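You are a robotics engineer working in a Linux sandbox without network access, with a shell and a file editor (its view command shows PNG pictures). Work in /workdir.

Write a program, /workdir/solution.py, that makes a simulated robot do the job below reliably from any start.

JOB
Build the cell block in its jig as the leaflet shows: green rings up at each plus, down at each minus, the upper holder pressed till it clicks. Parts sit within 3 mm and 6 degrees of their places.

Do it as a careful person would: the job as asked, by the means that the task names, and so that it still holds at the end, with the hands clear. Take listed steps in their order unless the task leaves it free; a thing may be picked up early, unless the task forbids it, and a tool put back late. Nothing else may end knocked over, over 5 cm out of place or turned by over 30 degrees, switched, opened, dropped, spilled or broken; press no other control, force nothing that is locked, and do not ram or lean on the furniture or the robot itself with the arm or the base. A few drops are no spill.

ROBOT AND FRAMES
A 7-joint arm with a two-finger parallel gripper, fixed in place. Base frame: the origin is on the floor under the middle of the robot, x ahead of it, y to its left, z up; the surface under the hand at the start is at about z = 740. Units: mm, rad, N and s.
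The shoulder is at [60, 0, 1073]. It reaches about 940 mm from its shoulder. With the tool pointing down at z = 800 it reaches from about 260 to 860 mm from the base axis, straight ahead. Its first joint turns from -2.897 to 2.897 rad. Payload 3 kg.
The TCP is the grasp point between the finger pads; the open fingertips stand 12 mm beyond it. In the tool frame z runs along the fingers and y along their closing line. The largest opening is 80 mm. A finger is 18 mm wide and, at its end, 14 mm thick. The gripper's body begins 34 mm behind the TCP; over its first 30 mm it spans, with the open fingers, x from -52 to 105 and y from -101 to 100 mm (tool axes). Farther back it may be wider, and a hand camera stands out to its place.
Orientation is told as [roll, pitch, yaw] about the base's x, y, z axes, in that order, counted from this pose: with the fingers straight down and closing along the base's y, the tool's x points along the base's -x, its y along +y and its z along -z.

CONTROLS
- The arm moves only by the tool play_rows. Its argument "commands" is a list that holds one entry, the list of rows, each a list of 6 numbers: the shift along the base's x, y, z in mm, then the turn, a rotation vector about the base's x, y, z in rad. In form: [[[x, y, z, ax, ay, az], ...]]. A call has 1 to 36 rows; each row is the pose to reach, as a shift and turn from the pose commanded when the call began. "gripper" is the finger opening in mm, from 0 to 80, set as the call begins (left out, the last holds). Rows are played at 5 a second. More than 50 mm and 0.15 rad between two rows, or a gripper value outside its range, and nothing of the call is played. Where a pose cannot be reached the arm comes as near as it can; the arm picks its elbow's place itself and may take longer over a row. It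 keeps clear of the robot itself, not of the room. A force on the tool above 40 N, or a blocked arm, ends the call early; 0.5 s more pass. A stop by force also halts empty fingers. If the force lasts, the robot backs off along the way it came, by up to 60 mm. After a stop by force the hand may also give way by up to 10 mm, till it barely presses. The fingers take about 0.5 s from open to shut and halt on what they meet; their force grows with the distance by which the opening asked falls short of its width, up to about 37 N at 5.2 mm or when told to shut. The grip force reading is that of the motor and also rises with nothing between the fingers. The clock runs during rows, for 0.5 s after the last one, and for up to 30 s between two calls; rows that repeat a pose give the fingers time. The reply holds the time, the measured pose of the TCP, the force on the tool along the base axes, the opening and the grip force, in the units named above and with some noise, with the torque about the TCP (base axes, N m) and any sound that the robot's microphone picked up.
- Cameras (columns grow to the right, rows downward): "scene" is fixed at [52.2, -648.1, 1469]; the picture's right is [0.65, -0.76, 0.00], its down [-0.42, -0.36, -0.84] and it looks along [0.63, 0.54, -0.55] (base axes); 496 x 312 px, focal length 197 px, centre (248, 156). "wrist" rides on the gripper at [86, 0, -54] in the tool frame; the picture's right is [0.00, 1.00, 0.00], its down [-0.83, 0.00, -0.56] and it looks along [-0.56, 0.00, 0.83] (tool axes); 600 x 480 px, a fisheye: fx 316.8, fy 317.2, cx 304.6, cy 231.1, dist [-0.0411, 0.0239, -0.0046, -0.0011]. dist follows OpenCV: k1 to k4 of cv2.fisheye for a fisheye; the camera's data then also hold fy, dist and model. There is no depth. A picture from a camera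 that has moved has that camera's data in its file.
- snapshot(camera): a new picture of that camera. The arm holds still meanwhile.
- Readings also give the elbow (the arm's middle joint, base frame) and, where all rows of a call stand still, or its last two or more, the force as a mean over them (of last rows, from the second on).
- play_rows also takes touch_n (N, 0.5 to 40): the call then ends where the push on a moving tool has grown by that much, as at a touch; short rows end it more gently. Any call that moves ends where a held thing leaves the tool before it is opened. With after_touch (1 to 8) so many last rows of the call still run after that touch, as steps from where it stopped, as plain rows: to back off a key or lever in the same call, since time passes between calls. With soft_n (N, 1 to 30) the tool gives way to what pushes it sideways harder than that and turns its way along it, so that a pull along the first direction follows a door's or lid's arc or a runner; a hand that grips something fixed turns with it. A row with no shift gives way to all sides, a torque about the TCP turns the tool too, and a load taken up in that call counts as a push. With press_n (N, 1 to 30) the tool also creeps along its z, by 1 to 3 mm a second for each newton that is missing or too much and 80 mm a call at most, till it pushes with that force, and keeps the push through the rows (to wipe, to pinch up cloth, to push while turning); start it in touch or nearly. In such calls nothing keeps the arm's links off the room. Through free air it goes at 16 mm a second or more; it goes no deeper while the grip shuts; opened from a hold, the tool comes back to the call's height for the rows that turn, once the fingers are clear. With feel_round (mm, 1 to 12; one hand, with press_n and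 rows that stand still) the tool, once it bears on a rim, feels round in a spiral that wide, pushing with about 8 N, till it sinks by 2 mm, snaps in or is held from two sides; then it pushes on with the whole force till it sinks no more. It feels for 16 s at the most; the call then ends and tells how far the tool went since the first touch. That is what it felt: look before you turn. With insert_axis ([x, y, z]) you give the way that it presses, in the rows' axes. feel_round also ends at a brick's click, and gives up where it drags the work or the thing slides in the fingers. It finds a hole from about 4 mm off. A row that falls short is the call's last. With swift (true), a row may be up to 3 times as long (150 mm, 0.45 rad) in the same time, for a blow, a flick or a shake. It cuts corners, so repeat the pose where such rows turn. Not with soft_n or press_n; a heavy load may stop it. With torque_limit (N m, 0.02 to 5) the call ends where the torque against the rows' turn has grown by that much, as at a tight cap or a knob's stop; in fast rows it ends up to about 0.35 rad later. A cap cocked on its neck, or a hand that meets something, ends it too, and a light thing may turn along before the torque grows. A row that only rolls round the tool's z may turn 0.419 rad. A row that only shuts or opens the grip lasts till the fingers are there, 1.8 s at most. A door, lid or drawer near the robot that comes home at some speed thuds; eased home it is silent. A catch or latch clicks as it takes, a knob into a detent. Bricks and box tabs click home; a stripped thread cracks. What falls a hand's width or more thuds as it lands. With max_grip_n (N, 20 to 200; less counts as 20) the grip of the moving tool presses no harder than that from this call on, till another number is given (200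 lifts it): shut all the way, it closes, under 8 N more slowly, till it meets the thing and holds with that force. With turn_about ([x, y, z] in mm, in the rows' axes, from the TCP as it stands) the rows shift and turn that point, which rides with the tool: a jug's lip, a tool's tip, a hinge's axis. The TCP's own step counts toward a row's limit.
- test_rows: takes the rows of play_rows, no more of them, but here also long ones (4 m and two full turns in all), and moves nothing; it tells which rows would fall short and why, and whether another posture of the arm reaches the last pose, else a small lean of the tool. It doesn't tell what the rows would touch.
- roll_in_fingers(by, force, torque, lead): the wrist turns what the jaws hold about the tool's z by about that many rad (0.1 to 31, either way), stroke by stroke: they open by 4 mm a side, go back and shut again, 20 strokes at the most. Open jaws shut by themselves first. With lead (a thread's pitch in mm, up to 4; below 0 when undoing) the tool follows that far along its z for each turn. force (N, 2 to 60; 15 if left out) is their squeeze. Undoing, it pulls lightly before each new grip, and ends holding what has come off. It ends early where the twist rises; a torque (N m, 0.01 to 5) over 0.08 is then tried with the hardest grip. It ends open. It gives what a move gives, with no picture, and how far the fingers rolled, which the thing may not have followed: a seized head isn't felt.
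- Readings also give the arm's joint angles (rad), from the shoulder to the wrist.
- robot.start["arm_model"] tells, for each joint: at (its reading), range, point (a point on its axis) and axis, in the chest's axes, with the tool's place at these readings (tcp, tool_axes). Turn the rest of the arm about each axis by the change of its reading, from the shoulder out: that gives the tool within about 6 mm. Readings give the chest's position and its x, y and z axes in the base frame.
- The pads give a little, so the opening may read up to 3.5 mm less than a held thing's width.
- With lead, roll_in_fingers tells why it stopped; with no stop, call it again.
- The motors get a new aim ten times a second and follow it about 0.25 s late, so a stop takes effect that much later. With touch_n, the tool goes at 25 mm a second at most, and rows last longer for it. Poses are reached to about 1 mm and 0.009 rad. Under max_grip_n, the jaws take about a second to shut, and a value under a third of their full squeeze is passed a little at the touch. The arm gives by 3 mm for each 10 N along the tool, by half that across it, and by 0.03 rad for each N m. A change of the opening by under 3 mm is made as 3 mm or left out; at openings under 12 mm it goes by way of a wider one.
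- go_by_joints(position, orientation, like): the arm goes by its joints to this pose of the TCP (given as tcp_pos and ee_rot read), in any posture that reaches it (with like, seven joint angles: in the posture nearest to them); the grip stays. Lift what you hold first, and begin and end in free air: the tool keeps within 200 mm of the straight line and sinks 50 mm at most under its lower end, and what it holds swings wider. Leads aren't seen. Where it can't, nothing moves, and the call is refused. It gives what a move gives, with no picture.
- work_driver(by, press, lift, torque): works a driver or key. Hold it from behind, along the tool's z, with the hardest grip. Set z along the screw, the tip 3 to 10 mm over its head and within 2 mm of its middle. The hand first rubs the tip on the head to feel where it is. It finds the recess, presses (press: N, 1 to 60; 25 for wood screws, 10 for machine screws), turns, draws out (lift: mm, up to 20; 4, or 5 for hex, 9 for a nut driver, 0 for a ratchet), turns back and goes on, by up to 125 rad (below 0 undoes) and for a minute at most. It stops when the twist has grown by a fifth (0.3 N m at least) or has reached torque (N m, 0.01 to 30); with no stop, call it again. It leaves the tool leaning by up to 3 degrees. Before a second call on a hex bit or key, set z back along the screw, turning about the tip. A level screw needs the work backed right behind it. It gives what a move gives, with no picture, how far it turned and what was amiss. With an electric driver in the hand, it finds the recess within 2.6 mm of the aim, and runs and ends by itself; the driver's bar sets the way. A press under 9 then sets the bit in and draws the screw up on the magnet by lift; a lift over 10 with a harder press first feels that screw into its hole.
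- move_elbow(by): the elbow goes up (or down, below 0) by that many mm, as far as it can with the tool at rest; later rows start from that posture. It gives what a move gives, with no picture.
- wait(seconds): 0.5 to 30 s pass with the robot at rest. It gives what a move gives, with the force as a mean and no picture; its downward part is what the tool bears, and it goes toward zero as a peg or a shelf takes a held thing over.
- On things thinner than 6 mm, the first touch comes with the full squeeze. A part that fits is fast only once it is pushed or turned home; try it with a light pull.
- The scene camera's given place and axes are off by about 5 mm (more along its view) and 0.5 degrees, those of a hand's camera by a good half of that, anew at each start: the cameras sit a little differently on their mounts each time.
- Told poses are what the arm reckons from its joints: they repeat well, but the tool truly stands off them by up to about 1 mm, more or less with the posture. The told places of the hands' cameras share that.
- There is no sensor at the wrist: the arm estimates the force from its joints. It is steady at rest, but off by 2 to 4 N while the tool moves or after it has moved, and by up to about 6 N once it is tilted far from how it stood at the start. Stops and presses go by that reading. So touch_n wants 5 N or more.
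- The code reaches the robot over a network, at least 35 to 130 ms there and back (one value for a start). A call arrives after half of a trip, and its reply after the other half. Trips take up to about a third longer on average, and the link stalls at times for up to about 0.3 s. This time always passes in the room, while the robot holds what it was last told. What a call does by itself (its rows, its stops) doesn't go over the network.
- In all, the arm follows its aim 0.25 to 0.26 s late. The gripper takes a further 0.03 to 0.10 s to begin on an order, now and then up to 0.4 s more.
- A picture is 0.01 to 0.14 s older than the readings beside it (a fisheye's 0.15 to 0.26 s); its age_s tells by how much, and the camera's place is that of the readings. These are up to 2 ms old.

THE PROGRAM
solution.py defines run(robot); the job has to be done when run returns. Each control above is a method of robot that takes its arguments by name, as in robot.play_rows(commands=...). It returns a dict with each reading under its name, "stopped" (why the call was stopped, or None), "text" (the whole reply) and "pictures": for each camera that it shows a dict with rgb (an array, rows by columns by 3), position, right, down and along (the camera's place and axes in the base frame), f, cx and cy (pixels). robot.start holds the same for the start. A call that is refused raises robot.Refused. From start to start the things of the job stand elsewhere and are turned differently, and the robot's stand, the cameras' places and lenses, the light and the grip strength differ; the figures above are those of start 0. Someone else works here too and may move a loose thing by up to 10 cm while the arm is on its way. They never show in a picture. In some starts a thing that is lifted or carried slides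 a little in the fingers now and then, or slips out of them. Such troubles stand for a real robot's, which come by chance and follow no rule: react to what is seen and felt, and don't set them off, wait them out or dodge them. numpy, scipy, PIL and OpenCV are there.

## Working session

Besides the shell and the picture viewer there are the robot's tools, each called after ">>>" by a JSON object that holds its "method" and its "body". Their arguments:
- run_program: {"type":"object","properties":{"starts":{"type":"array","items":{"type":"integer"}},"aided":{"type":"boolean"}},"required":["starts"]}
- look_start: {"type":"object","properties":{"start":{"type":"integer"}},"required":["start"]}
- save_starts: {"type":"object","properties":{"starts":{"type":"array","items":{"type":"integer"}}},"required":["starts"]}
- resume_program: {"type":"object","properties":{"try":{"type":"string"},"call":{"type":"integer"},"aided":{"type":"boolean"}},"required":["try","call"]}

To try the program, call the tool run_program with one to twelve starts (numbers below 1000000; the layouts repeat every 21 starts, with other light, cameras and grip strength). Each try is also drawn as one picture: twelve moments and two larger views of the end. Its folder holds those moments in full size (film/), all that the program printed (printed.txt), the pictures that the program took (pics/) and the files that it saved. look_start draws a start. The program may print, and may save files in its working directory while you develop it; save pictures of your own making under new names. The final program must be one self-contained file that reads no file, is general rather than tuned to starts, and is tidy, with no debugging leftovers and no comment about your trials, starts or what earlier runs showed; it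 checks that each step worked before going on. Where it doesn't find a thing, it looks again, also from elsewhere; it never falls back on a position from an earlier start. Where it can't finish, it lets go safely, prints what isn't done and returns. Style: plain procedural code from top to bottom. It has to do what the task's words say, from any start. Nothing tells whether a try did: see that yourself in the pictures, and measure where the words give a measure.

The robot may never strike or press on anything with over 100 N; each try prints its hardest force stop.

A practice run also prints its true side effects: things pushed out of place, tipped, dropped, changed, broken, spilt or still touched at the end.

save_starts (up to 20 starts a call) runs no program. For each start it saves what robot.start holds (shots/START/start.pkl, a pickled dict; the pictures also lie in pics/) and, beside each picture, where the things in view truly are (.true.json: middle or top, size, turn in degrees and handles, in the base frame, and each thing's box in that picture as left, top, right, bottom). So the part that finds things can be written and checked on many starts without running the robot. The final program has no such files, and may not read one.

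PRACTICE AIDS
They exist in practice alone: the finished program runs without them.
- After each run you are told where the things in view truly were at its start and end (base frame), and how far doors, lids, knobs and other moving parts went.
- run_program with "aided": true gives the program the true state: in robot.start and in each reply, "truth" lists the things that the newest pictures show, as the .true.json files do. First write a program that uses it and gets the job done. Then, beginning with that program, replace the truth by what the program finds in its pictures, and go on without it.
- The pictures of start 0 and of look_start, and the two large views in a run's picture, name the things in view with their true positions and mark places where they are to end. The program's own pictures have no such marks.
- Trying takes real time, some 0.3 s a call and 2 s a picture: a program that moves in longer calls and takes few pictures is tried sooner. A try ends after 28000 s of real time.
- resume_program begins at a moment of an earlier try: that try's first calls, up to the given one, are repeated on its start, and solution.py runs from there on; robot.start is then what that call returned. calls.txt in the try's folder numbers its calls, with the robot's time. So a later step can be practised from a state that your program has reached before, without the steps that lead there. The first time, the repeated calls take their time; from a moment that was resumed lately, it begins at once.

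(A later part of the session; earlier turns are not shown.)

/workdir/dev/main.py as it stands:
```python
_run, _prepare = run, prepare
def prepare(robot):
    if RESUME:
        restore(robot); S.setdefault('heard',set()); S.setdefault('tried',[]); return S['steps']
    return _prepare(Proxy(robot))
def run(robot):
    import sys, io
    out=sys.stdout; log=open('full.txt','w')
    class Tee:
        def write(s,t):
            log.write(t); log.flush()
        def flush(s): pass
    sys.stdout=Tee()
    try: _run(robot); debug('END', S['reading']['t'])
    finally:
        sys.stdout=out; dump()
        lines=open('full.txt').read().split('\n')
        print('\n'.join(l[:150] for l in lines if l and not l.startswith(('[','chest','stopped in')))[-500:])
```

>>> {"method": "run_program", "body": {"starts": [100,101,102,103,104,117,118,119,120,121,122,123]}}

```text
start 100: the program ran to its end; ended at 1097 s after 557 calls; force stops 0; side effects: none; picture: runs/063_start100/film.png
truly, at the start (base frame, mm): black lower holder middle [729.0, 205.0, 776.0], turned 70.0 degrees; green sensing board middle [719.0, 525.0, 781.0], turned 3.0 degrees; banded cell middle [846.0, -150.0, 775.0], turned -70.0 degrees; banded cell middle [540.0, -213.0, 775.0], turned 101.0 degrees; banded cell middle [711.0, -264.0, 781.0], turned 116.0 degrees; banded cell middle [665.0, -266.0, 781.0], turned 69.0 degrees; banded cell middle [779.0, -136.0, 775.0], turned 82.0 degrees; banded cell middle [623.0, 267.0, 775.0], turned 136.0 degrees; banded cell middle [662.0, -174.0, 781.0], turned -119.0 degrees; banded cell middle [739.0, 339.0, 781.0], turned -160.0 degrees; banded cell middle [807.0, 439.0, 775.0], turned 57.0 degrees; banded cell middle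 [553.0, 378.0, 775.0], turned -70.0 degrees; banded cell middle [688.0, 379.0, 781.0], turned 59.0 degrees; banded cell middle [727.0, 430.0, 781.0], turned 12.0 degrees; tabbed nickel plate middle [651.0, -400.0, 750.0], turned -165.0 degrees; tabbed nickel plate middle [912.0, -197.0, 750.0], turned 85.0 degrees
truly, at the end (base frame, mm): black lower holder middle [594.0, 101.0, 786.0], turned 90.0 degrees; banded cell middle [576.0, 64.0, 788.0], turned 132.0 degrees; banded cell middle [577.0, 39.0, 788.0], turned -11.0 degrees; banded cell middle [612.0, 39.0, 788.0], turned 91.0 degrees; tabbed nickel plate middle [594.0, 150.0, 835.0], turned -89.0 degrees; tabbed nickel plate middle [594.0, 101.0, 835.0], turned 91.0 degrees; tabbed nickel plate middle [594.0, 52.0, 835.0], turned -90.0 degrees; blue upper holder middle [593.0, 101.0, 821.0], turned 90.0 degrees; yellow cell caddy middle [686.0, -219.0, 752.0], turned -88.0 degrees; leaflet middle [966.0, 150.0, 873.0], turned -93.0 degrees; yellow cell caddy middle [710.0, 382.0, 752.0], turned -82.0 degrees
board: the board slipped out of the fingers
The cell block is built.

start 101: the program ran to its end; ended at 1733 s after 845 calls; force stops 0; side effects: none; picture: runs/063_start101/film.png
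truly, at the start (base frame, mm): black lower holder middle [737.0, 318.0, 776.0], turned 138.0 degrees; green sensing board middle [666.0, 610.0, 781.0], turned -17.0 degrees; banded cell middle [869.0, -61.0, 775.0], turned 69.0 degrees; banded cell middle [658.0, -69.0, 781.0], turned -5.0 degrees; banded cell middle [718.0, -95.0, 781.0], turned 136.0 degrees; banded cell middle [675.0, -112.0, 781.0], turned 89.0 degrees; banded cell middle [739.0, 66.0, 775.0], turned -172.0 degrees; banded cell middle [465.0, 353.0, 775.0], turned -129.0 degrees; banded cell middle [641.0, -26.0, 781.0], turned -99.0 degrees; banded cell middle [754.0, 434.0, 781.0], turned -166.0 degrees; banded cell middle [752.0, 479.0, 781.0], turned 100.0 degrees; banded cell middle [486.0, 405.0, 775.0], turned -20.0 degrees; banded cell middle [706.0, 478.0, 781.0], turned 53.0 degrees; banded cell middle [750.0, 525.0, 781.0], turned 6.0 degrees; tabbed nickel plate middle [678.0, -353.0, 750.0], turned -19.0 degrees; tabbed nickel plate middle [828.0, 71.0, 750.0], turned -120.0 degrees
truly, at the end (base frame, mm): black lower holder middle [594.0, 199.0, 786.0], turned 90.0 degrees; banded cell middle [577.0, 163.0, 787.0], turned 64.0 degrees; banded cell middle [612.0, 138.0, 787.0], turned -146.0 degrees; banded cell middle [577.0, 236.0, 788.0], turned 121.0 degrees; banded cell middle [577.0, 212.0, 787.0], turned -173.0 degrees; banded cell middle [577.0, 187.0, 787.0], turned -13.0 degrees; banded cell middle [577.0, 261.0, 788.0], turned -65.0 degrees; banded cell middle [577.0, 138.0, 787.0], turned 69.0 degrees; tabbed nickel plate middle [594.0, 200.0, 835.0], turned 90.0 degrees; tabbed nickel plate middle [594.0, 249.0, 835.0], turned -90.0 degrees; tabbed nickel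 plate middle [594.0, 151.0, 835.0], turned -90.0 degrees; blue upper holder middle [594.0, 199.0, 821.0], turned -90.0 degrees; yellow cell caddy middle [680.0, -61.0, 752.0], turned -68.0 degrees; yellow cell caddy middle [729.0, 479.0, 752.0], turned -88.0 degrees; leaflet middle [998.0, 290.0, 873.0], turned -87.0 degrees
plus cell in the far row, column 3: the cell slipped out of the fingers
minus cell in the far row, column 6: the cell slipped out of the fingers
board: the board slipped out of the fingers
board: the board could not be gripped and has been dragged into the open
board: the board could not be gripped and has been dragged into the open
nickel plate 2: the plate is not where it was
The cell block is built.

start 102: the program ran to its end; ended at 1046 s after 542 calls; force stops 0; side effects: none; picture: runs/063_start102/film.png
truly, at the start (base frame, mm): black lower holder middle [772.0, 252.0, 776.0], turned -145.0 degrees; green sensing board middle [670.0, 610.0, 781.0], turned 8.0 degrees; banded cell middle [732.0, -118.0, 781.0], turned 19.0 degrees; banded cell middle [537.0, -177.0, 775.0], turned 124.0 degrees; banded cell middle [731.0, -164.0, 781.0], turned 113.0 degrees; banded cell middle [685.0, -164.0, 781.0], turned 66.0 degrees; banded cell middle [874.0, -103.0, 775.0], turned 67.0 degrees; banded cell middle [695.0, 375.0, 781.0], turned 150.0 degrees; banded cell middle [686.0, -72.0, 781.0], turned -122.0 degrees; banded cell middle [741.0, 379.0, 781.0], turned -163.0 degrees; banded cell middle [828.0, 405.0, 775.0], turned 63.0 degrees; banded cell middle [600.0, 525.0, 775.0], turned 160.0 degrees; banded cell middle [691.0, 420.0, 781.0], turned 56.0 degrees; banded cell middle [733.0, 470.0, 781.0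], turned 9.0 degrees; tabbed nickel plate middle [813.0, -37.0, 750.0], turned 94.0 degrees; tabbed nickel plate middle [606.0, -379.0, 750.0], turned 68.0 degrees
truly, at the end (base frame, mm): black lower holder middle [595.0, 151.0, 786.0], turned 90.0 degrees; banded cell middle [577.0, 163.0, 787.0], turned 5.0 degrees; banded cell middle [578.0, 113.0, 787.0], turned 139.0 degrees; banded cell middle [577.0, 188.0, 788.0], turned 145.0 degrees; banded cell middle [577.0, 138.0, 787.0], turned 168.0 degrees; banded cell middle [578.0, 212.0, 788.0], turned 131.0 degrees; banded cell middle [578.0, 89.0, 787.0], turned -32.0 degrees; banded cell middle [613.0, 89.0, 787.0], turned 85.0 degrees; tabbed nickel plate middle [595.0, 102.0, 835.0], turned 90.0 degrees; tabbed nickel plate middle [595.0, 200.0, 835.0], turned 90.0 degrees; tabbed nickel plate middle [595.0, 151.0, 835.0], turned 90.0 degrees; blue upper holder middle [596.0, 151.0, 821.0], turned -90.0 degrees; yellow cell caddy middle [709.0, -118.0, 752.0], turned -91.0 degrees; yellow cell caddy middle [714.0, 422.0, 752.0], turned -85.0 degrees; leaflet middle [989.0, 172.0, 873.0], turned -95.0 degrees
lower holder: the lower holder slipped out of the fingers
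minus cell in the near row, column 2: the cell slipped out of the fingers
The cell block is built.

start 103: the program ran to its end; ended at 852 s after 459 calls; force stops 0; side effects: none; picture: runs/063_start103/film.png
truly, at the start (base frame, mm): black lower holder middle [749.0, 208.0, 776.0], turned -77.0 degrees; green sensing board middle [708.0, 545.0, 781.0], turned -13.0 degrees; banded cell middle [865.0, -184.0, 775.0], turned 21.0 degrees; banded cell middle [664.0, -212.0, 781.0], turned -20.0 degrees; banded cell middle [716.0, -252.0, 781.0], turned 121.0 degrees; banded cell middle [670.0, -258.0, 781.0], turned 74.0 degrees; banded cell middle [704.0, -161.0, 781.0], turned -67.0 degrees; banded cell middle [509.0, 179.0, 775.0], turned 52.0 degrees; banded cell middle [658.0, -167.0, 781.0], turned -114.0 degrees; banded cell middle [720.0, 356.0, 781.0], turned -167.0 degrees; banded cell middle [814.0, 341.0, 775.0], turned 172.0 degrees; banded cell middle [591.0, 372.0, 775.0], turned 121.0 degrees; banded cell middle [673.0, 401.0, 781.0], turned 52.0 degrees; banded cell middle [718.0, 448.0, 781.0], turned 5.0 degrees; tabbed nickel plate middle [859.0, -75.0, 750.0], turned -1.0 degrees; tabbed nickel plate middle [620.0, -409.0, 750.0], turned -38.0 degrees
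truly, at the end (base frame, mm): black lower holder middle [595.0, 99.0, 786.0], turned -90.0 degrees; banded cell middle [578.0, 112.0, 788.0], turned -48.0 degrees; banded cell middle [578.0, 136.0, 788.0], turned -132.0 degrees; banded cell middle [578.0, 87.0, 788.0], turned -169.0 degrees; banded cell middle [578.0, 63.0, 788.0], turned 37.0 degrees; banded cell middle [578.0, 38.0, 788.0], turned -11.0 degrees; banded cell middle [578.0, 161.0, 788.0], turned 90.0 degrees; banded cell middle [614.0, 38.0, 788.0], turned 79.0 degrees; tabbed nickel plate middle [596.0, 149.0, 835.0], turned 91.0 degrees; tabbed nickel plate middle [597.0, 99.0, 835.0], turned 91.0 degrees; tabbed nickel plate middle [597.0, 51.0, 835.0], turned 91.0 degrees; blue upper holder middle [596.0, 99.0, 821.0], turned -90.0 degrees; yellow cell caddy middle [687.0, -209.0, 752.0], turned -83.0 degrees; leaflet middle [994.0, 201.0, 873.0], turned -77.0 degrees; yellow cell caddy middle [696.0, 401.0, 752.0], turned -89.0 degrees
The cell block is built.

start 104: the program ran to its end; ended at 1122 s after 569 calls; force stops 0; side effects: none; picture: runs/063_start104/film.png
truly, at the start (base frame, mm): black lower holder middle [755.0, 213.0, 776.0], turned 120.0 degrees; green sensing board middle [663.0, 568.0, 781.0], turned -31.0 degrees; banded cell middle [697.0, -180.0, 781.0], turned 51.0 degrees; banded cell middle [499.0, -146.0, 775.0], turned -65.0 degrees; banded cell middle [721.0, -219.0, 781.0], turned 145.0 degrees; banded cell middle [682.0, -243.0, 781.0], turned 98.0 degrees; banded cell middle [633.0, -99.0, 750.0], turned -142.0 degrees; banded cell middle [583.0, 257.0, 775.0], turned 22.0 degrees; banded cell middle [634.0, -164.0, 781.0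], turned -90.0 degrees; banded cell middle [756.0, 341.0, 781.0], turned 171.0 degrees; banded cell middle [773.0, 384.0, 781.0], turned 77.0 degrees; banded cell middle [641.0, 434.0, 775.0], turned -156.0 degrees; banded cell middle [730.0, 401.0, 781.0], turned 30.0 degrees; banded cell middle [789.0, 427.0, 781.0], turned -17.0 degrees; tabbed nickel plate middle [812.0, -155.0, 750.0], turned 62.0 degrees; tabbed nickel plate middle [695.0, -354.0, 750.0], turned 64.0 degrees
truly, at the end (base frame, mm): black lower holder middle [595.0, 100.0, 786.0], turned 90.0 degrees; banded cell middle [579.0, 162.0, 788.0], turned -7.0 degrees; banded cell middle [577.0, 39.0, 787.0], turned 11.0 degrees; banded cell middle [613.0, 39.0, 788.0], turned -161.0 degrees; tabbed nickel plate middle [597.0, 150.0, 835.0], turned 89.0 degrees; tabbed nickel plate middle [596.0, 101.0, 835.0], turned 89.0 degrees; tabbed nickel plate middle [595.0, 52.0, 835.0], turned -91.0 degrees; blue upper holder middle [596.0, 100.0, 821.0], turned -91.0 degrees; yellow cell caddy middle [678.0, -192.0, 752.0], turned -59.0 degrees; leaflet middle [974.0, 203.0, 873.0], turned -95.0 degrees; yellow cell caddy middle [751.0, 392.0, 752.0], turned -112.0 degrees
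The cell block is built.

start 117: the program ran to its end; ended at 1240 s after 659 calls; force stops 0; side effects: none; picture: runs/063_start117/film.png
truly, at the start (base frame, mm): black lower holder middle [744.0, 199.0, 776.0], turned 136.0 degrees; green sensing board middle [671.0, 534.0, 781.0], turned -30.0 degrees; banded cell middle [873.0, -192.0, 775.0], turned 40.0 degrees; banded cell middle [681.0, -211.0, 781.0], turned -31.0 degrees; banded cell middle [724.0, -260.0, 781.0], turned 110.0 degrees; banded cell middle [678.0, -256.0, 781.0], turned 63.0 degrees; banded cell middle [762.0, -88.0, 775.0], turned 153.0 degrees; banded cell middle [500.0, 363.0, 775.0], turned -57.0 degrees; banded cell middle [685.0, -165.0, 781.0], turned -125.0 degrees; banded cell middle [729.0, 338.0, 781.0], turned -177.0 degrees; banded cell middle [736.0, 384.0, 781.0], turned 89.0 degrees; banded cell middle [559.0, 443.0, 775.0], turned 1.0 degrees; banded cell middle [690.0, 391.0, 781.0], turned 42.0 degrees; banded cell middle [743.0, 429.0, 781.0], turned -5.0 degrees; tabbed nickel plate middle [547.0, -186.0, 750.0], turned 179.0 degrees; tabbed nickel plate middle [809.0, -295.0, 750.0], turned -23.0 degrees
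truly, at the end (base frame, mm): black lower holder middle [595.0, 99.0, 786.0], turned 90.0 degrees; banded cell middle [578.0, 112.0, 788.0], turned -48.0 degrees; banded cell middle [578.0, 136.0, 787.0], turned -146.0 degrees; banded cell middle [578.0, 87.0, 788.0], turned 152.0 degrees; banded cell middle [578.0, 62.0, 788.0], turned -101.0 degrees; banded cell middle [578.0, 38.0, 788.0], turned -23.0 degrees; banded cell middle [578.0, 161.0, 788.0], turned -45.0 degrees; banded cell middle [613.0, 38.0, 788.0], turned 69.0 degrees; tabbed nickel plate middle [596.0, 50.0, 835.0], turned -90.0 degrees; tabbed nickel plate middle [596.0, 148.0, 835.0], turned 90.0 degrees; tabbed nickel plate middle [596.0, 99.0, 835.0], turned -90.0 degrees; blue upper holder middle [596.0, 99.0, 821.0], turned 90.0 degrees; yellow cell caddy middle [704.0, -212.0, 752.0], turned -94.0 degrees; leaflet middle [993.0, 90.0, 873.0], turned -86.0 degrees; yellow cell caddy middle [713.0, 387.0, 752.0], turned -99.0 degrees
lower holder: the lower holder slipped out of the fingers
minus cell in the near row, column 4: the cell slipped out of the fingers
nickel plate 3: the plate slipped out of the fingers
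The cell block is built.

start 118: the program ran to its end; ended at 1403 s after 776 calls; force stops 0; side effects: none; picture: runs/063_start118/film.png
truly, at the start (base frame, mm): black lower holder middle [753.0, 192.0, 776.0], turned 137.0 degrees; green sensing board middle [582.0, 568.0, 781.0], turned -15.0 degrees; banded cell middle [833.0, -191.0, 775.0], turned 150.0 degrees; banded cell middle [669.0, -203.0, 781.0], turned -24.0 degrees; banded cell middle [717.0, -247.0, 781.0], turned 117.0 degrees; banded cell middle [671.0, -249.0, 781.0], turned 70.0 degrees; banded cell middle [763.0, -141.0, 775.0], turned -11.0 degrees; banded cell middle [637.0, 318.0, 775.0], turned 84.0 degrees; banded cell middle [667.0, -157.0, 781.0], turned -118.0 degrees; banded cell middle [738.0, 332.0, 781.0], turned -170.0 degrees; banded cell middle [811.0, 392.0, 775.0], turned 56.0 degrees; banded cell middle [655.0, 474.0, 750.0], turned 47.0 degrees; banded cell middle [694.0, 380.0, 781.0], turned 49.0 degrees; banded cell middle [742.0, 424.0, 781.0], turned 2.0 degrees; tabbed nickel plate middle [813.0, 22.0, 750.0], turned -73.0 degrees; tabbed nickel plate middle [575.0, -274.0, 750.0], turned 110.0 degrees
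truly, at the end (base frame, mm): black lower holder middle [596.0, 101.0, 786.0], turned 90.0 degrees; banded cell middle [579.0, 113.0, 788.0], turned -54.0 degrees; banded cell middle [579.0, 138.0, 788.0], turned -141.0 degrees; banded cell middle [579.0, 88.0, 788.0], turned 172.0 degrees; banded cell middle [579.0, 162.0, 788.0], turned 56.0 degrees; banded cell middle [578.0, 39.0, 788.0], turned -10.0 degrees; banded cell middle [579.0, 64.0, 788.0], turned -70.0 degrees; banded cell middle [614.0, 39.0, 788.0], turned 75.0 degrees; tabbed nickel plate middle [597.0, 101.0, 835.0], turned -90.0 degrees; tabbed nickel plate middle [597.0, 150.0, 835.0], turned -90.0 degrees; tabbed nickel plate middle [597.0, 52.0, 835.0], turned 90.0 degrees; blue upper holder middle [597.0, 101.0, 821.0], turned 90.0 degrees; yellow cell caddy middle [692.0, -202.0, 752.0], turned -87.0 degrees; leaflet middle [977.0, 38.0, 873.0], turned -85.0 degrees; yellow cell caddy middle [717.0, 379.0, 752.0], turned -92.0 degrees
nickel plate 1: the plate would not go in
nickel plate 1: the plate would not go in
The cell block is built.

start 119: the program ran to its end; ended at 1218 s after 617 calls; force stops 0; side effects: none; picture: runs/063_start119/film.png
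truly, at the start (base frame, mm): black lower holder middle [746.0, 259.0, 776.0], turned -86.0 degrees; green sensing board middle [701.0, 580.0, 781.0], turned 8.0 degrees; banded cell middle [786.0, -21.0, 775.0], turned 172.0 degrees; banded cell middle [517.0, -157.0, 775.0], turned 164.0 degrees; banded cell middle [732.0, -194.0, 781.0], turned 119.0 degrees; banded cell middle [686.0, -198.0, 781.0], turned 72.0 degrees; banded cell middle [787.0, 27.0, 775.0], turned -71.0 degrees; banded cell middle [626.0, 326.0, 775.0], turned -38.0 degrees; banded cell middle [678.0, -107.0, 781.0], turned -116.0 degrees; banded cell middle [745.0, 392.0, 781.0], turned 177.0 degrees; banded cell middle [757.0, 436.0, 781.0], turned 83.0 degrees; banded cell middle [575.0, 372.0, 775.0], turned 25.0 degrees; banded cell middle [713.0, 448.0, 781.0], turned 36.0 degrees; banded cell middle [769.0, 480.0, 781.0], turned -11.0 degrees; tabbed nickel plate middle [458.0, 45.0, 750.0], turned 43.0 degrees; tabbed nickel plate middle [479.0, -365.0, 750.0], turned 32.0 degrees
truly, at the end (base frame, mm): black lower holder middle [595.0, 149.0, 786.0], turned -90.0 degrees; banded cell middle [577.0, 112.0, 787.0], turned 49.0 degrees; banded cell middle [577.0, 137.0, 787.0], turned 177.0 degrees; banded cell middle [577.0, 88.0, 787.0], turned -11.0 degrees; banded cell middle [613.0, 88.0, 787.0], turned -156.0 degrees; banded cell middle [577.0, 162.0, 787.0], turned -6.0 degrees; tabbed nickel plate middle [595.0, 100.0, 835.0], turned 90.0 degrees; tabbed nickel plate middle [595.0, 149.0, 835.0], turned 90.0 degrees; tabbed nickel plate middle [595.0, 198.0, 835.0], turned -90.0 degrees; blue upper holder middle [595.0, 149.0, 821.0], turned -90.0 degrees; yellow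 cell caddy middle [705.0, -150.0, 752.0], turned -85.0 degrees; leaflet middle [964.0, 167.0, 873.0], turned -87.0 degrees; yellow cell caddy middle [735.0, 442.0, 752.0], turned -105.0 degrees
plus cell in the far row, column 3: the cell slipped out of the fingers
plus cell in the near row, column 5: the cell slipped out of the fingers
The cell block is built.

start 120: the program ran to its end; ended at 1027 s after 538 calls; force stops 0; side effects: none; picture: runs/063_start120/film.png
truly, at the start (base frame, mm): black lower holder middle [727.0, -335.0, 776.0], turned 87.0 degrees; green sensing board middle [852.0, 22.0, 781.0], turned -76.0 degrees; banded cell middle [496.0, -630.0, 775.0], turned -149.0 degrees; banded cell middle [292.0, -501.0, 775.0], turned 42.0 degrees; banded cell middle [421.0, -604.0, 781.0], turned 71.0 degrees; banded cell middle [387.0, -573.0, 781.0], turned 24.0 degrees; banded cell middle [574.0, -507.0, 775.0], turned -107.0 degrees; banded cell middle [688.0, -184.0, 775.0], turned -79.0 degrees; banded cell middle [449.0, -506.0, 781.0], turned -164.0 degrees; banded cell middle [837.0, -259.0, 781.0], turned 147.0 degrees; banded cell middle [870.0, -226.0, 781.0], turned 53.0 degrees; banded cell middle [752.0, -57.0, 775.0], turned -156.0 degrees; banded cell middle [838.0, -193.0, 781.0], turned 6.0 degrees; banded cell middle [903.0, -194.0, 781.0], turned -41.0 degrees; tabbed nickel plate middle [372.0, -399.0, 750.0], turned 20.0 degrees; tabbed nickel plate middle [230.0, -579.0, 750.0], turned -36.0 degrees
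truly, at the end (base frame, mm): black lower holder middle [562.0, -280.0, 786.0], turned 45.0 degrees; banded cell middle [506.0, -311.0, 787.0], turned -74.0 degrees; banded cell middle [531.0, -336.0, 787.0], turned 33.0 degrees; tabbed nickel plate middle [527.0, -315.0, 835.0], turned 45.0 degrees; tabbed nickel plate middle [562.0, -280.0, 835.0], turned 45.0 degrees; tabbed nickel plate middle [597.0, -246.0, 835.0], turned 45.0 degrees; blue upper holder middle [562.0, -280.0, 821.0], turned 45.0 degrees; yellow cell caddy middle [435.0, -555.0, 752.0], turned -133.0 degrees; leaflet middle [837.0, -511.0, 873.0], turned -132.0 degrees; yellow cell caddy middle [854.0, -210.0, 752.0], turned -135.0 degrees
plus cell in the near row, column 3: the cell slipped out of the fingers
nickel plate 2: the fingers missed the plate
The cell block is built.

start 121: the program ran to its end; ended at 1474 s after 512 calls; force stops 0; side effects: none; picture: runs/063_start121/film.png
truly, at the start (base frame, mm): black lower holder middle [729.0, 205.0, 776.0], turned 70.0 degrees; green sensing board middle [719.0, 525.0, 781.0], turned 3.0 degrees; banded cell middle [846.0, -150.0, 775.0], turned -70.0 degrees; banded cell middle [540.0, -213.0, 775.0], turned 101.0 degrees; banded cell middle [711.0, -264.0, 781.0], turned 116.0 degrees; banded cell middle [665.0, -266.0, 781.0], turned 69.0 degrees; banded cell middle [779.0, -136.0, 775.0], turned 82.0 degrees; banded cell middle [623.0, 267.0, 775.0], turned 136.0 degrees; banded cell middle [662.0, -174.0, 781.0], turned -119.0 degrees; banded cell middle [739.0, 339.0, 781.0], turned -160.0 degrees; banded cell middle [807.0, 439.0, 775.0], turned 57.0 degrees; banded cell middle [553.0, 378.0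, 775.0], turned -70.0 degrees; banded cell middle [688.0, 379.0, 781.0], turned 59.0 degrees; banded cell middle [727.0, 430.0, 781.0], turned 12.0 degrees; tabbed nickel plate middle [651.0, -400.0, 750.0], turned -165.0 degrees; tabbed nickel plate middle [912.0, -197.0, 750.0], turned 85.0 degrees
truly, at the end (base frame, mm): black lower holder middle [596.0, 100.0, 786.0], turned 90.0 degrees; green sensing board middle [719.0, 525.0, 781.0], turned 3.0 degrees; banded cell middle [614.0, 162.0, 787.0], turned 50.0 degrees; banded cell middle [578.0, 112.0, 787.0], turned 131.0 degrees; banded cell middle [711.0, -264.0, 781.0], turned 116.0 degrees; banded cell middle [665.0, -266.0, 781.0], turned 69.0 degrees; banded cell middle [614.0, 113.0, 787.0], turned 112.0 degrees; banded cell middle [614.0, 63.0, 787.0], turned 123.0 degrees; banded cell middle [662.0, -174.0, 781.0], turned -119.0 degrees; banded cell middle [739.0, 339.0, 781.0], turned -160.0 degrees; banded cell middle [884.0, 398.0, 751.0], turned 60.0 degrees; banded cell middle [578.0, 162.0, 787.0], turned -116.0 degrees; banded cell middle [688.0, 379.0, 781.0], turned 59.0 degrees; banded cell middle [727.0, 430.0, 781.0], turned 12.0 degrees; tabbed nickel plate middle [651.0, -400.0, 750.0], turned -165.0 degrees; tabbed nickel plate middle [912.0, -197.0, 750.0], turned 85.0 degrees
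plus cell in the far row, column 1: the cell slipped out of the fingers
plus cell in the near row, column 5: the cell is out of reach
plus cell in the near row, column 5: the cell is out of reach
plus cell in the near row, column 5: the cell is out of reach
plus cell in the near row, column 5: the cell is out of reach
plus cell in the near row, column 5: the cell is out of reach
plus cell in the near row, column 5: the cell is out of reach
plus cell in the near row, column 5: the cell is out of reach
plus cell in the near row, column 5: the cell is out of reach
plus cell in the near row, column 5: the cell is out of reach
plus cell in the near row, column 5: the cell is out of reach
plus cell in the near row, column 5: the cell is out of reach
plus cell in the near row, column 5: the cell is out of reach
Stopped: gave up on the plus cell in the near row, column 5. Not done: plus cell in the near row, column 5; minus cell in the far row, column 2; minus cell in the far row, column 4; minus cell in the far row, column 6; minus cell in the near row, column 2; minus cell in the near row, column 4; minus cell in the near row, column 6; board; upper holder; nickel plate 1; nickel plate 2; nickel plate 3

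start 122: the program ran to its end; ended at 1970 s after 888 calls; force stops 0; side effects: none; picture: runs/063_start122/film.png
truly, at the start (base frame, mm): black lower holder middle [737.0, 318.0, 776.0], turned 138.0 degrees; green sensing board middle [666.0, 610.0, 781.0], turned -17.0 degrees; banded cell middle [869.0, -61.0, 775.0], turned 69.0 degrees; banded cell middle [658.0, -69.0, 781.0], turned -5.0 degrees; banded cell middle [718.0, -95.0, 781.0], turned 136.0 degrees; banded cell middle [675.0, -112.0, 781.0], turned 89.0 degrees; banded cell middle [739.0, 66.0, 775.0], turned -172.0 degrees; banded cell middle [465.0, 353.0, 775.0], turned -129.0 degrees; banded cell middle [641.0, -26.0, 781.0], turned -99.0 degrees; banded cell middle [754.0, 434.0, 781.0], turned -166.0 degrees; banded cell middle [752.0, 479.0, 781.0], turned 100.0 degrees; banded cell middle [486.0, 405.0, 775.0], turned -20.0 degrees; banded cell middle [706.0, 478.0, 781.0], turned 53.0 degrees; banded cell middle [750.0, 525.0, 781.0], turned 6.0 degrees; tabbed nickel plate middle [678.0, -353.0, 750.0], turned -19.0 degrees; tabbed nickel plate middle [828.0, 71.0, 750.0], turned -120.0 degrees
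truly, at the end (base frame, mm): black lower holder middle [599.0, 200.0, 790.0], turned 88.0 degrees; green sensing board middle [431.0, 505.0, 743.0], turned -105.0 degrees; banded cell middle [617.0, 212.0, 789.0], turned 77.0 degrees; banded cell middle [583.0, 262.0, 794.0], turned -53.0 degrees; banded cell middle [583.0, 238.0, 794.0], turned 167.0 degrees; banded cell middle [581.0, 189.0, 794.0], turned -170.0 degrees; banded cell middle [581.0, 164.0, 794.0], turned -169.0 degrees; banded cell middle [580.0, 139.0, 794.0], turned -11.0 degrees; banded cell middle [616.0, 188.0, 789.0], turned -147.0 degrees; banded cell middle [619.0, 261.0, 789.0], turned -170.0 degrees; banded cell middle [582.0, 213.0, 794.0], turned -68.0 degrees; banded cell middle [615.0, 138.0, 789.0], turned 77.0 degrees; banded cell middle [618.0, 237.0, 789.0], turned -123.0 degrees; tabbed nickel plate middle [678.0, -353.0, 750.0], turned -19.0 degrees; tabbed nickel plate middle [828.0, 71.0, 750.0], turned -120.0 degrees; tabbed nickel plate middle [481.0, 24.0, 750.0], turned -72.0 degrees
board: the board slipped out of the fingers
board: the arm stopped: out of reach
board: the board could not be gripped and has been dragged into the open
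board: the board could not be gripped and has been dragged into the open
board: the board could not be gripped and has been dragged into the open
board: the board could not be gripped and has been dragged into the open
board: the lower holder is not where it was
board: the lower holder is not where it was
board: the lower holder is not where it was
board: the lower holder is not where it was
board: the lower holder is not where it was
board: the lower holder is not where it was
Stopped: gave up on the board. Not done: board; upper holder; nickel plate 1; nickel plate 2; nickel plate 3

start 123: the program ran to its end; ended at 1469 s after 698 calls; force stops 0; side effects: none; picture: runs/063_start123/film.png
truly, at the start (base frame, mm): black lower holder middle [772.0, 252.0, 776.0], turned -145.0 degrees; green sensing board middle [670.0, 610.0, 781.0], turned 8.0 degrees; banded cell middle [732.0, -118.0, 781.0], turned 19.0 degrees; banded cell middle [537.0, -177.0, 775.0], turned 124.0 degrees; banded cell middle [731.0, -164.0, 781.0], turned 113.0 degrees; banded cell middle [685.0, -164.0, 781.0], turned 66.0 degrees; banded cell middle [874.0, -103.0, 775.0], turned 67.0 degrees; banded cell middle [695.0, 375.0, 781.0], turned 150.0 degrees; banded cell middle [686.0, -72.0, 781.0], turned -122.0 degrees; banded cell middle [741.0, 379.0, 781.0], turned -163.0 degrees; banded cell middle [828.0, 405.0, 775.0], turned 63.0 degrees; banded cell middle [600.0, 525.0, 775.0], turned 160.0 degrees; banded cell middle [691.0, 420.0, 781.0], turned 56.0 degrees; banded cell middle [733.0, 470.0, 781.0], turned 9.0 degrees; tabbed nickel plate middle [813.0, -37.0, 750.0], turned 94.0 degrees; tabbed nickel plate middle [606.0, -379.0, 750.0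], turned 68.0 degrees
truly, at the end (base frame, mm): black lower holder middle [595.0, 149.0, 786.0], turned 90.0 degrees; banded cell middle [578.0, 211.0, 787.0], turned 4.0 degrees; banded cell middle [578.0, 112.0, 787.0], turned 138.0 degrees; banded cell middle [578.0, 88.0, 788.0], turned 106.0 degrees; banded cell middle [578.0, 186.0, 787.0], turned 96.0 degrees; banded cell middle [578.0, 137.0, 787.0], turned -34.0 degrees; banded cell middle [578.0, 162.0, 787.0], turned -87.0 degrees; banded cell middle [613.0, 88.0, 788.0], turned 84.0 degrees; tabbed nickel plate middle [595.0, 101.0, 835.0], turned 90.0 degrees; tabbed nickel plate middle [595.0, 199.0, 835.0], turned 90.0 degrees; tabbed nickel plate middle [595.0, 149.0, 835.0], turned -90.0 degrees; blue upper holder middle [596.0, 149.0, 821.0], turned -90.0 degrees; yellow cell caddy middle [709.0, -118.0, 752.0], turned -91.0 degrees; yellow cell caddy middle [714.0, 422.0, 752.0], turned -85.0 degrees; leaflet middle [989.0, 172.0, 873.0], turned -95.0 degrees
plus cell in the far row, column 1: the cell is not in the fingers as it should be
minus cell in the near row, column 2: the cell slipped out of the fingers
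minus cell in the near row, column 6: the cell slipped out of the fingers
upper holder: the upper holder slipped out of the fingers
The cell block is built.
```

View /workdir/runs/063_start121/film.png

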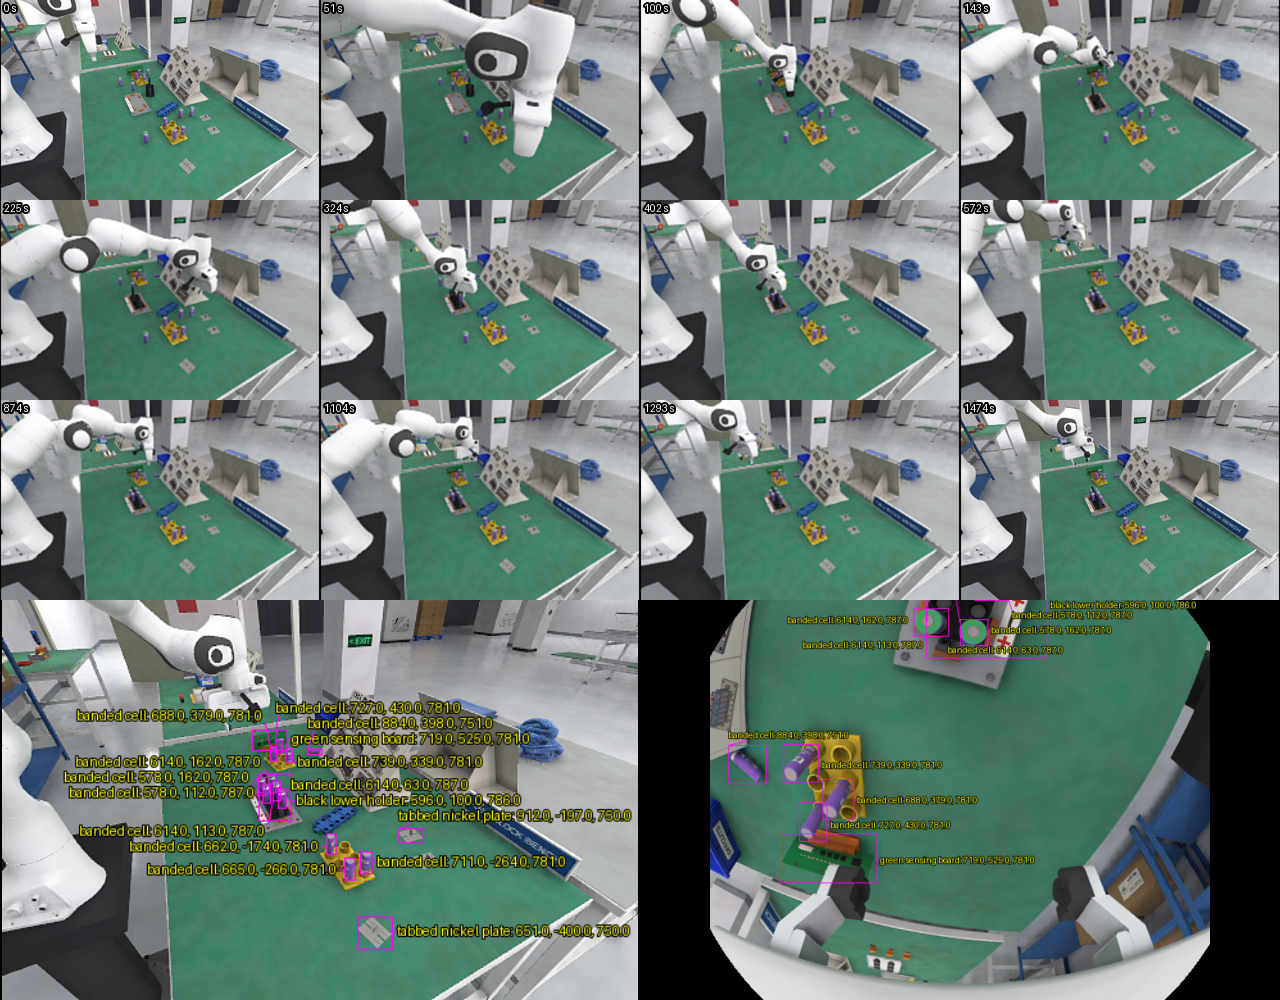

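View /workdir/runs/063_start122/film.png

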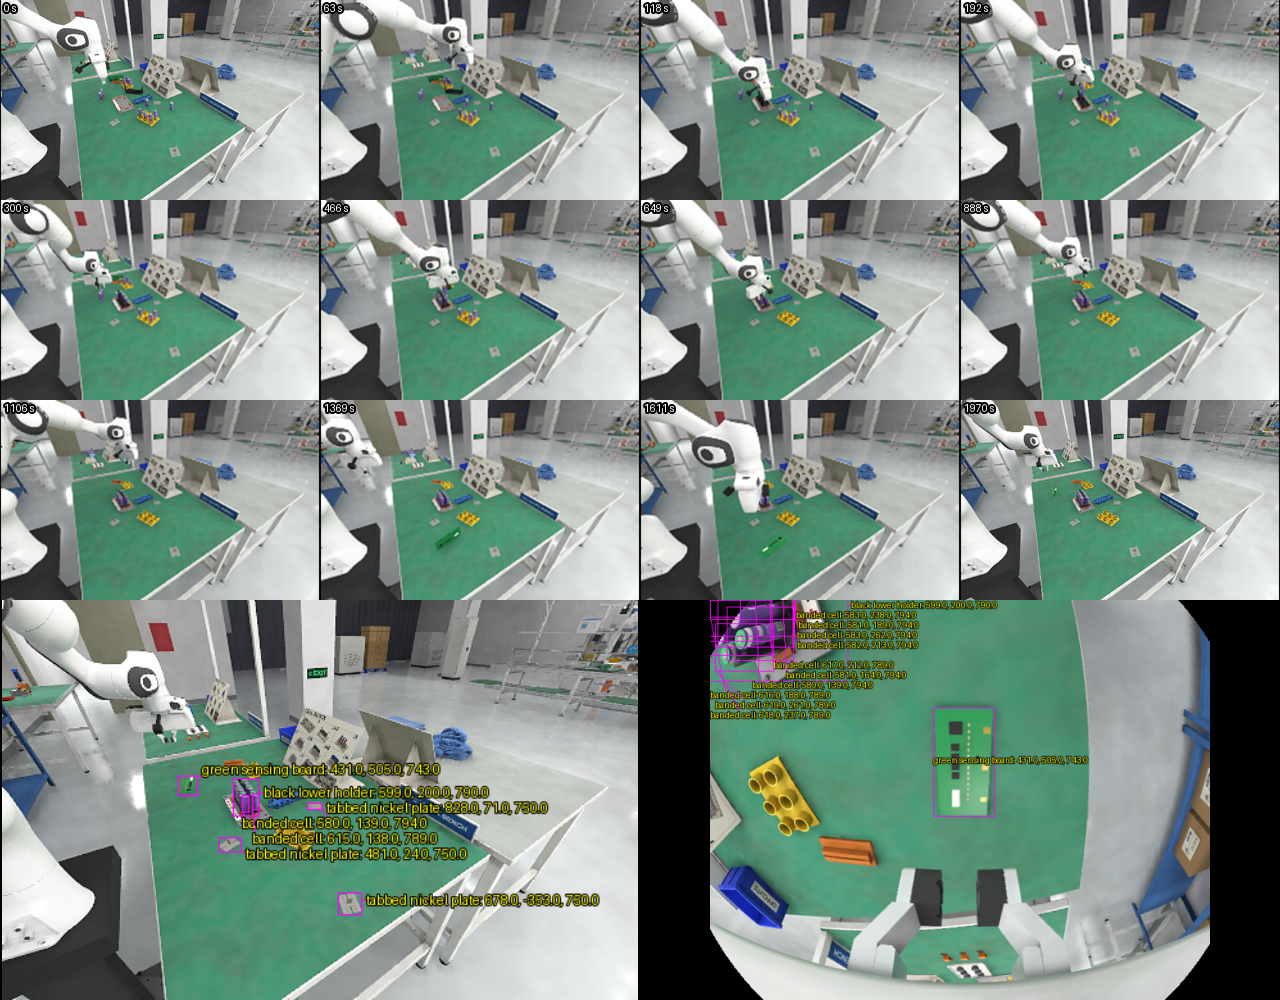

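```bash
cd /workdir && cp solution.py dev/final_063.py && ls runs/063_start122 && ls runs/063_start122/pics | wc -l && ls runs/063_start122/pics | tail -5 && head -c 1500 runs/063_start122/calls.txt && cat dev/mk.py dev/ld.py
```

```text
calls.txt
film
film.png
pics
printed.txt
solution.py
472
936_wrist.png
938_wrist.json
938_wrist.png
944_wrist.json
944_wrist.png
1 15.4 s play_rows
2 15.5 s snapshot
3 20.1 s play_rows
4 20.3 s snapshot
5 22.3 s play_rows
6 22.4 s snapshot
7 27.5 s play_rows
8 27.6 s snapshot
9 32.2 s play_rows
10 32.4 s snapshot
11 39.5 s play_rows
12 41.2 s go_by_joints
13 45.1 s play_rows
14 45.2 s snapshot
15 48.4 s play_rows
16 48.5 s snapshot
17 51.8 s play_rows
18 51.9 s snapshot
19 55.2 s play_rows
20 55.3 s snapshot
21 57.9 s play_rows
22 58.0 s snapshot
23 60.7 s play_rows
24 60.8 s snapshot
25 63.5 s play_rows
26 63.6 s snapshot
27 66.2 s play_rows
28 66.3 s snapshot
29 69.0 s play_rows
30 69.1 s snapshot
31 91.5 s play_rows
32 91.7 s snapshot
33 93.8 s play_rows
34 93.9 s snapshot
35 96.1 s play_rows
36 97.4 s play_rows
37 98.6 s play_rows
38 100.9 s play_rows
39 102.5 s play_rows
40 104.3 s play_rows
41 109.0 s play_rows
42 109.1 s snapshot
43 111.2 s play_rows
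44 113.0 s play_rows
45 114.2 s play_rows
46 115.4 s play_rows
47 116.6 s play_rows
48 117.9 s play_rows
49 120.3 s play_rows
50 122.5 s play_rows
51 124.3 s play_rows
52 125.5 s play_rows
53 125.7 s snapshot
54 130.7 s play_rows
55 130.8 s snapshot
56 132.9 s play_rows
57 133.0 s snapshot
58 135.0 s play_rows
59 136.2 s play_rows
60 137.4 s play_rows
61 138.6 s play_rows
62 139.8 s play_rows
63 142.0 s play_rows
64 143.6 s play_rows
65 145.4 s play_rows
66 152.2 s play_rows
67 152.3 s snapshot
68 154.0 s play_rows
69 157.7 s play_rows
70 158.9 s play_rows
71 160.1 s play_rows
72 161.3 s play_rows
73 162.6 s play_rows
74 165.4 s play_rows
75 166.8 simport sys,glob,base64,zlib
"""mk.py main.py [run call]"""
s=''.join(open(f).read() for f in sorted(glob.glob('/workdir/src/*.py')))+open('/workdir/dev/hook.py').read()
if len(sys.argv)>2:
    d=open(glob.glob(f'/workdir/runs/{sys.argv[2]}/state_{sys.argv[3]}.pkl')[0],'rb').read()
    s+=f'RESUME=({sys.argv[3]},{base64.b64encode(d)!r})\n'
    s+=f'OLD={int(sys.argv[2][:3])<=23}\n'
open('/workdir/solution.py','w').write(s+open(sys.argv[1]).read())
import glob, pickle, sys, os
os.chdir('/workdir')
for f in sorted(glob.glob('/workdir/src/*.py')): exec(compile(open(f).read(), f, 'exec'), globals())
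PAL={MAT:(60,110,60),PURPLE:(200,0,200),BLUE:(255,80,0),ORANGE:(0,140,255),YELLOW:(0,255,255),RED:(0,0,255),BLACK:(0,0,0),GREY:(200,200,200),PCB:(0,255,0),RING:(200,255,150),HIDDEN:(90,60,60)}
def paint(l):
    o=np.zeros(l.shape+(3,),np.uint8)
    for k,c in PAL.items(): o[l==k]=c
    return o
def tile(ims, cols, path='dev/a.png'):
    ims=[i if i.ndim==3 else np.dstack([i]*3) for i in ims]
    h = max(i.shape[0] for i in ims); w = max(i.shape[1] for i in ims)
    ims = [np.pad(i, ((0, h - i.shape[0]), (0, w - i.shape[1]), (0, 0))) for i in ims]
    while len(ims) % cols: ims.append(np.zeros_like(ims[0]))
    cv2.imwrite(path, np.vstack([np.hstack(ims[i:i + cols]) for i in range(0, len(ims), cols)]))
import time, json
def startpic(s):
    d=pickle.load(open(f'shots/{s}/start.pkl','rb'))
    return d
def toolof(r): return pose(r['tcp_pos'], Rotation.from_euler('xyz', r['ee_rot']).as_matrix() @ FINGERS_DOWN)
def begin(s):
    d=startpic(s); learn_camera(d['pictures']['wrist'], toolof(d)); return d
TRUTH=pickle.load(open('dev/truth.pkl','rb'))
def overlay(view,items,others=(),sc=3,pad=15,g=.8,reach=2,crop=None):
    O=[outline(view,it,list(items)+list(others)) for it in items]
    uv=np.vstack([o[1] for o in O])
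    if not len(uv): return np.zeros((5,5,3),np.uint8)
    x0,y0=np.maximum(uv.min(0)-pad,0).astype(int); x1,y1=np.minimum(uv.max(0)+pad,[600,480]).astype(int)
    if crop: x0,y0,x1,y1=crop
    im=(255*np.clip(view['rgb'][y0:y1,x0:x1,::-1]/255.,0,1)**g).astype(np.uint8)
    im=cv2.resize(im,None,fx=sc,fy=sc,interpolation=cv2.INTER_CUBIC)
    for P,px,n,c in O:
        if not len(P): continue
        out,ok=find_edges(view,px,n,c,reach)
        for (u,v),o,k in zip(px,out,ok):
            cv2.circle(im,(int(((u-x0+.5)*sc-.5)*16),int(((v-y0+.5)*sc-.5)*16)),16,(0,0,255) if k and abs(o)<.6 else (0,255,255) if k else (255,255,0),-1,cv2.LINE_AA,4)
    return im
np.set_printoptions(precision=2,suppress=True,linewidth=170)
def survey_of(s,run='008'):
    begin(s); L,T=pickle.load(open(f'runs/{run}_start{s}/views.pkl','rb'))
    return [make_view(p,p.get('opening',80)) for t,p in L],T
def load(run):
    D=pickle.load(open(glob.glob(f'runs/{run}/log.pkl')[0],'rb')); S['lens']=D['lens']; S['mount']=D['mount']; S['mount error']=D['err']
    S['rays']=rays(np.dstack(np.meshgrid(np.arange(600),np.arange(480))).astype(float))
    return D
def views_of(D,idx=None):
    return [make_view(D['pics'][i],D['pics'][i]['opening']) for i in (range(len(D['pics'])) if idx is None else idx)]
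def desc(T):
    z=T[:3,2]; return f'[{T[0,3]:.2f} {T[1,3]:.2f} {T[2,3]:.2f} yaw {yaw_of(T):.2f} tilt {np.degrees(z[0]):.2f} {np.degrees(z[1]):.2f}]'
def debug(*a): print(*a)
_load=load
def load(run):
    D=_load(run)
    if int(run[:3])<=23: S['mount error']=D['err']=as_step(S['mount']@nudge(D['err'])@inv(S['mount']))
    return D
def recal(D,spread=(0.1,0.05,0.1,.7,.7,.7)):
    V=views_of(D,range(1,6)); j=[t for t in D['things'] if t['kind']=='jig'][0]
    S['mount error']=np.r_[camera_shift(V),0,0,0]
    return fit(thing('jig',flat(*j['pose'][:2,3],748.2,yaw_of(j['pose']))),V,[8,8,.2,.15,.15,3],reaches=(8,5,3,2,2),mount_spread=np.array(spread))
def raw(D,i):
    return np.clip(balance(D['pics'][i]['rgb'].astype(np.float32))[...,::-1],0,255).astype(np.uint8)
def closeup(D,idx,point,half=90,sc=2,n=1):
    V=views_of(D,idx); out=[]
    for v in best_views(V,np.array(point,float),n):
        u,w=project(move(inv(camera_of(v)),point)).astype(int); im=np.pad(np.clip(v['rgb'][...,::-1],0,255).astype(np.uint8),((half,half),(half,half),(0,0)))
        out.append(cv2.resize(im[w:w+2*half,u:u+2*half],None,fx=sc,fy=sc,interpolation=cv2.INTER_CUBIC))
    return out
def last(D,n=11): return range(len(D['pics'])-n,len(D['pics']))
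```

```bash
cd /workdir && cat runs/063_start122/pics/938_wrist.json; echo; cat dev/hook.py; tail -3 runs/063_start122/calls.txt; ls runs/063_start122/pics | grep png | sed 's/_wrist.png//' | tr '\n' ' '; ls runs/063_start122/film
```

```text
{"position": [423.3, -196.2, 905.2], "right": [-0.2588, 0.9659, -0.0005], "down": [0.7999, 0.2146, 0.5604], "along": [0.5414, 0.1445, -0.8282], "f": 316.8, "cx": 304.6, "cy": 231.1, "fy": 317.2, "dist": [-0.0411, 0.0239, -0.0046, -0.0011], "model": "fisheye", "age_s": 0.197}

# ---- development hooks
import pickle, time, base64, zlib
LOG=[]; TR={}; CALLS=[0]; RESUME=None; OLD=False
_make_view=make_view
def make_view(picture, opening):
    v=_make_view(picture, opening); q=dict(picture); q['opening']=opening; q['call']=CALLS[0]
    q['things']=pickle.loads(pickle.dumps(S.get('things',[]))); q.pop('truth',None); LOG.append(q); v['n']=len(LOG)-1
    return v
def debug(*a):
    if a[0] is not None: print(f'[{CALLS[0]} p{len(LOG)-1}]',*a)
class Proxy:
    def __init__(s,r): s.r=r
    def __getattr__(s,k):
        f=getattr(s.r,k)
        if k not in ('play_rows','snapshot','wait','go_by_joints','move_elbow','test_rows'): return f
        def g(**kw):
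            r=f(**kw); CALLS[0]+=1
            for t in r.get('truth',[]): TR[(t['name'],tuple(t['centre']))]=t
            S['truth']=r.get('truth',S.get('truth'))
            snd={q:r[q] for q in r if 'sound' in q or 'heard' in q}
            if (r.get('stopped') and 'as much as was asked' not in r['stopped']) or any(snd.values()) or 'click' in r['text'] or 'thud' in r['text']: debug('>>',str(r['stopped'])[:60],snd,r['tcp_pos'])
            return r
        return g
def dump(**more):
    pickle.dump(dict(pics=LOG,truth=list(TR.values()),mount=S['mount'],lens=S['lens'],err=S['mount error'],things=S.get('things'),**more),open('log.pkl','wb'))
def checkpoint(tag='',steps=None):
    if steps is not None: S['steps']=steps
    open(f'state_{CALLS[0]}.pkl','wb').write(zlib.compress(pickle.dumps({k:v for k,v in S.items() if k not in('robot','rays','clouds','survey')}|{'survey':[dict(v,rgb=None) for v in S['survey']]}))); debug('CHECKPOINT',tag)
def restore(robot):
    S.update(pickle.loads(zlib.decompress(base64.b64decode(RESUME[1])))); CALLS[0]=RESUME[0]
    if OLD: S['mount error']=as_step(S['mount']@nudge(S['mount error'])@inv(S['mount']))
    S['robot']=Proxy(robot); S['rays']=rays(np.dstack(np.meshgrid(np.arange(600),np.arange(480))).astype(float))
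np.set_printoptions(precision=2,suppress=True,linewidth=170)
def desc(T):
    z=T[:3,2]; return f'[{T[0,3]:.2f} {T[1,3]:.2f} {T[2,3]:.2f} yaw {yaw_of(T):.2f} tilt {np.degrees(z[0]):.2f} {np.degrees(z[1]):.2f}]'
886 1966.0 s play_rows
887 1968.6 s play_rows
888 1970.2 s play_rows
000_scene.png 000 003 005 008 011 013 019 021 024 026 029 031 034 036 039 042 044 054 068 070 073 085 098 100 103 110 121 123 126 135 147 149 151 163 175 177 179 189 201 203 206 213 223 227 229 241 248 251 253 259 267 269 271 279 287 289 292 302 312 321 331 340 343 345 351 363 365 367 373 385 387 389 391 393 405 407 409 411 413 416 418 420 422 424 427 429 431 433 449 458 460 462 465 467 469 471 473 475 477 479 482 490 492 494 496 498 500 502 505 507 509 511 513 522 524 526 528 530 532 534 536 538 541 543 545 553 555 557 559 561 563 565 568 570 572 574 576 587 589 591 593 595 597 599 601 603 605 607 622 646 653 655 665 667 682 684 686 688 690 692 694 696 698 700 702 704 707 709 712 714 724 734 736 738 740 742 744 746 748 750 753 755 757 761 763 765 767 773 784 786 788 791 793 795 797 799 801 803 805 825 846 857 859 861 863 865 867 869 871 873 876 878 880 883 885 887 889 896 906 908 910 912 914 916 918 920 922 925 927 929 932 934 936 938 944 00_0s.png
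01_63s.png
02_118s.png
03_192s.png
04_300s.png
05_466s.png
06_649s.png
07_888s.png
08_1106s.png
09_1369s.png
10_1611s.png
11_1970s.png
```

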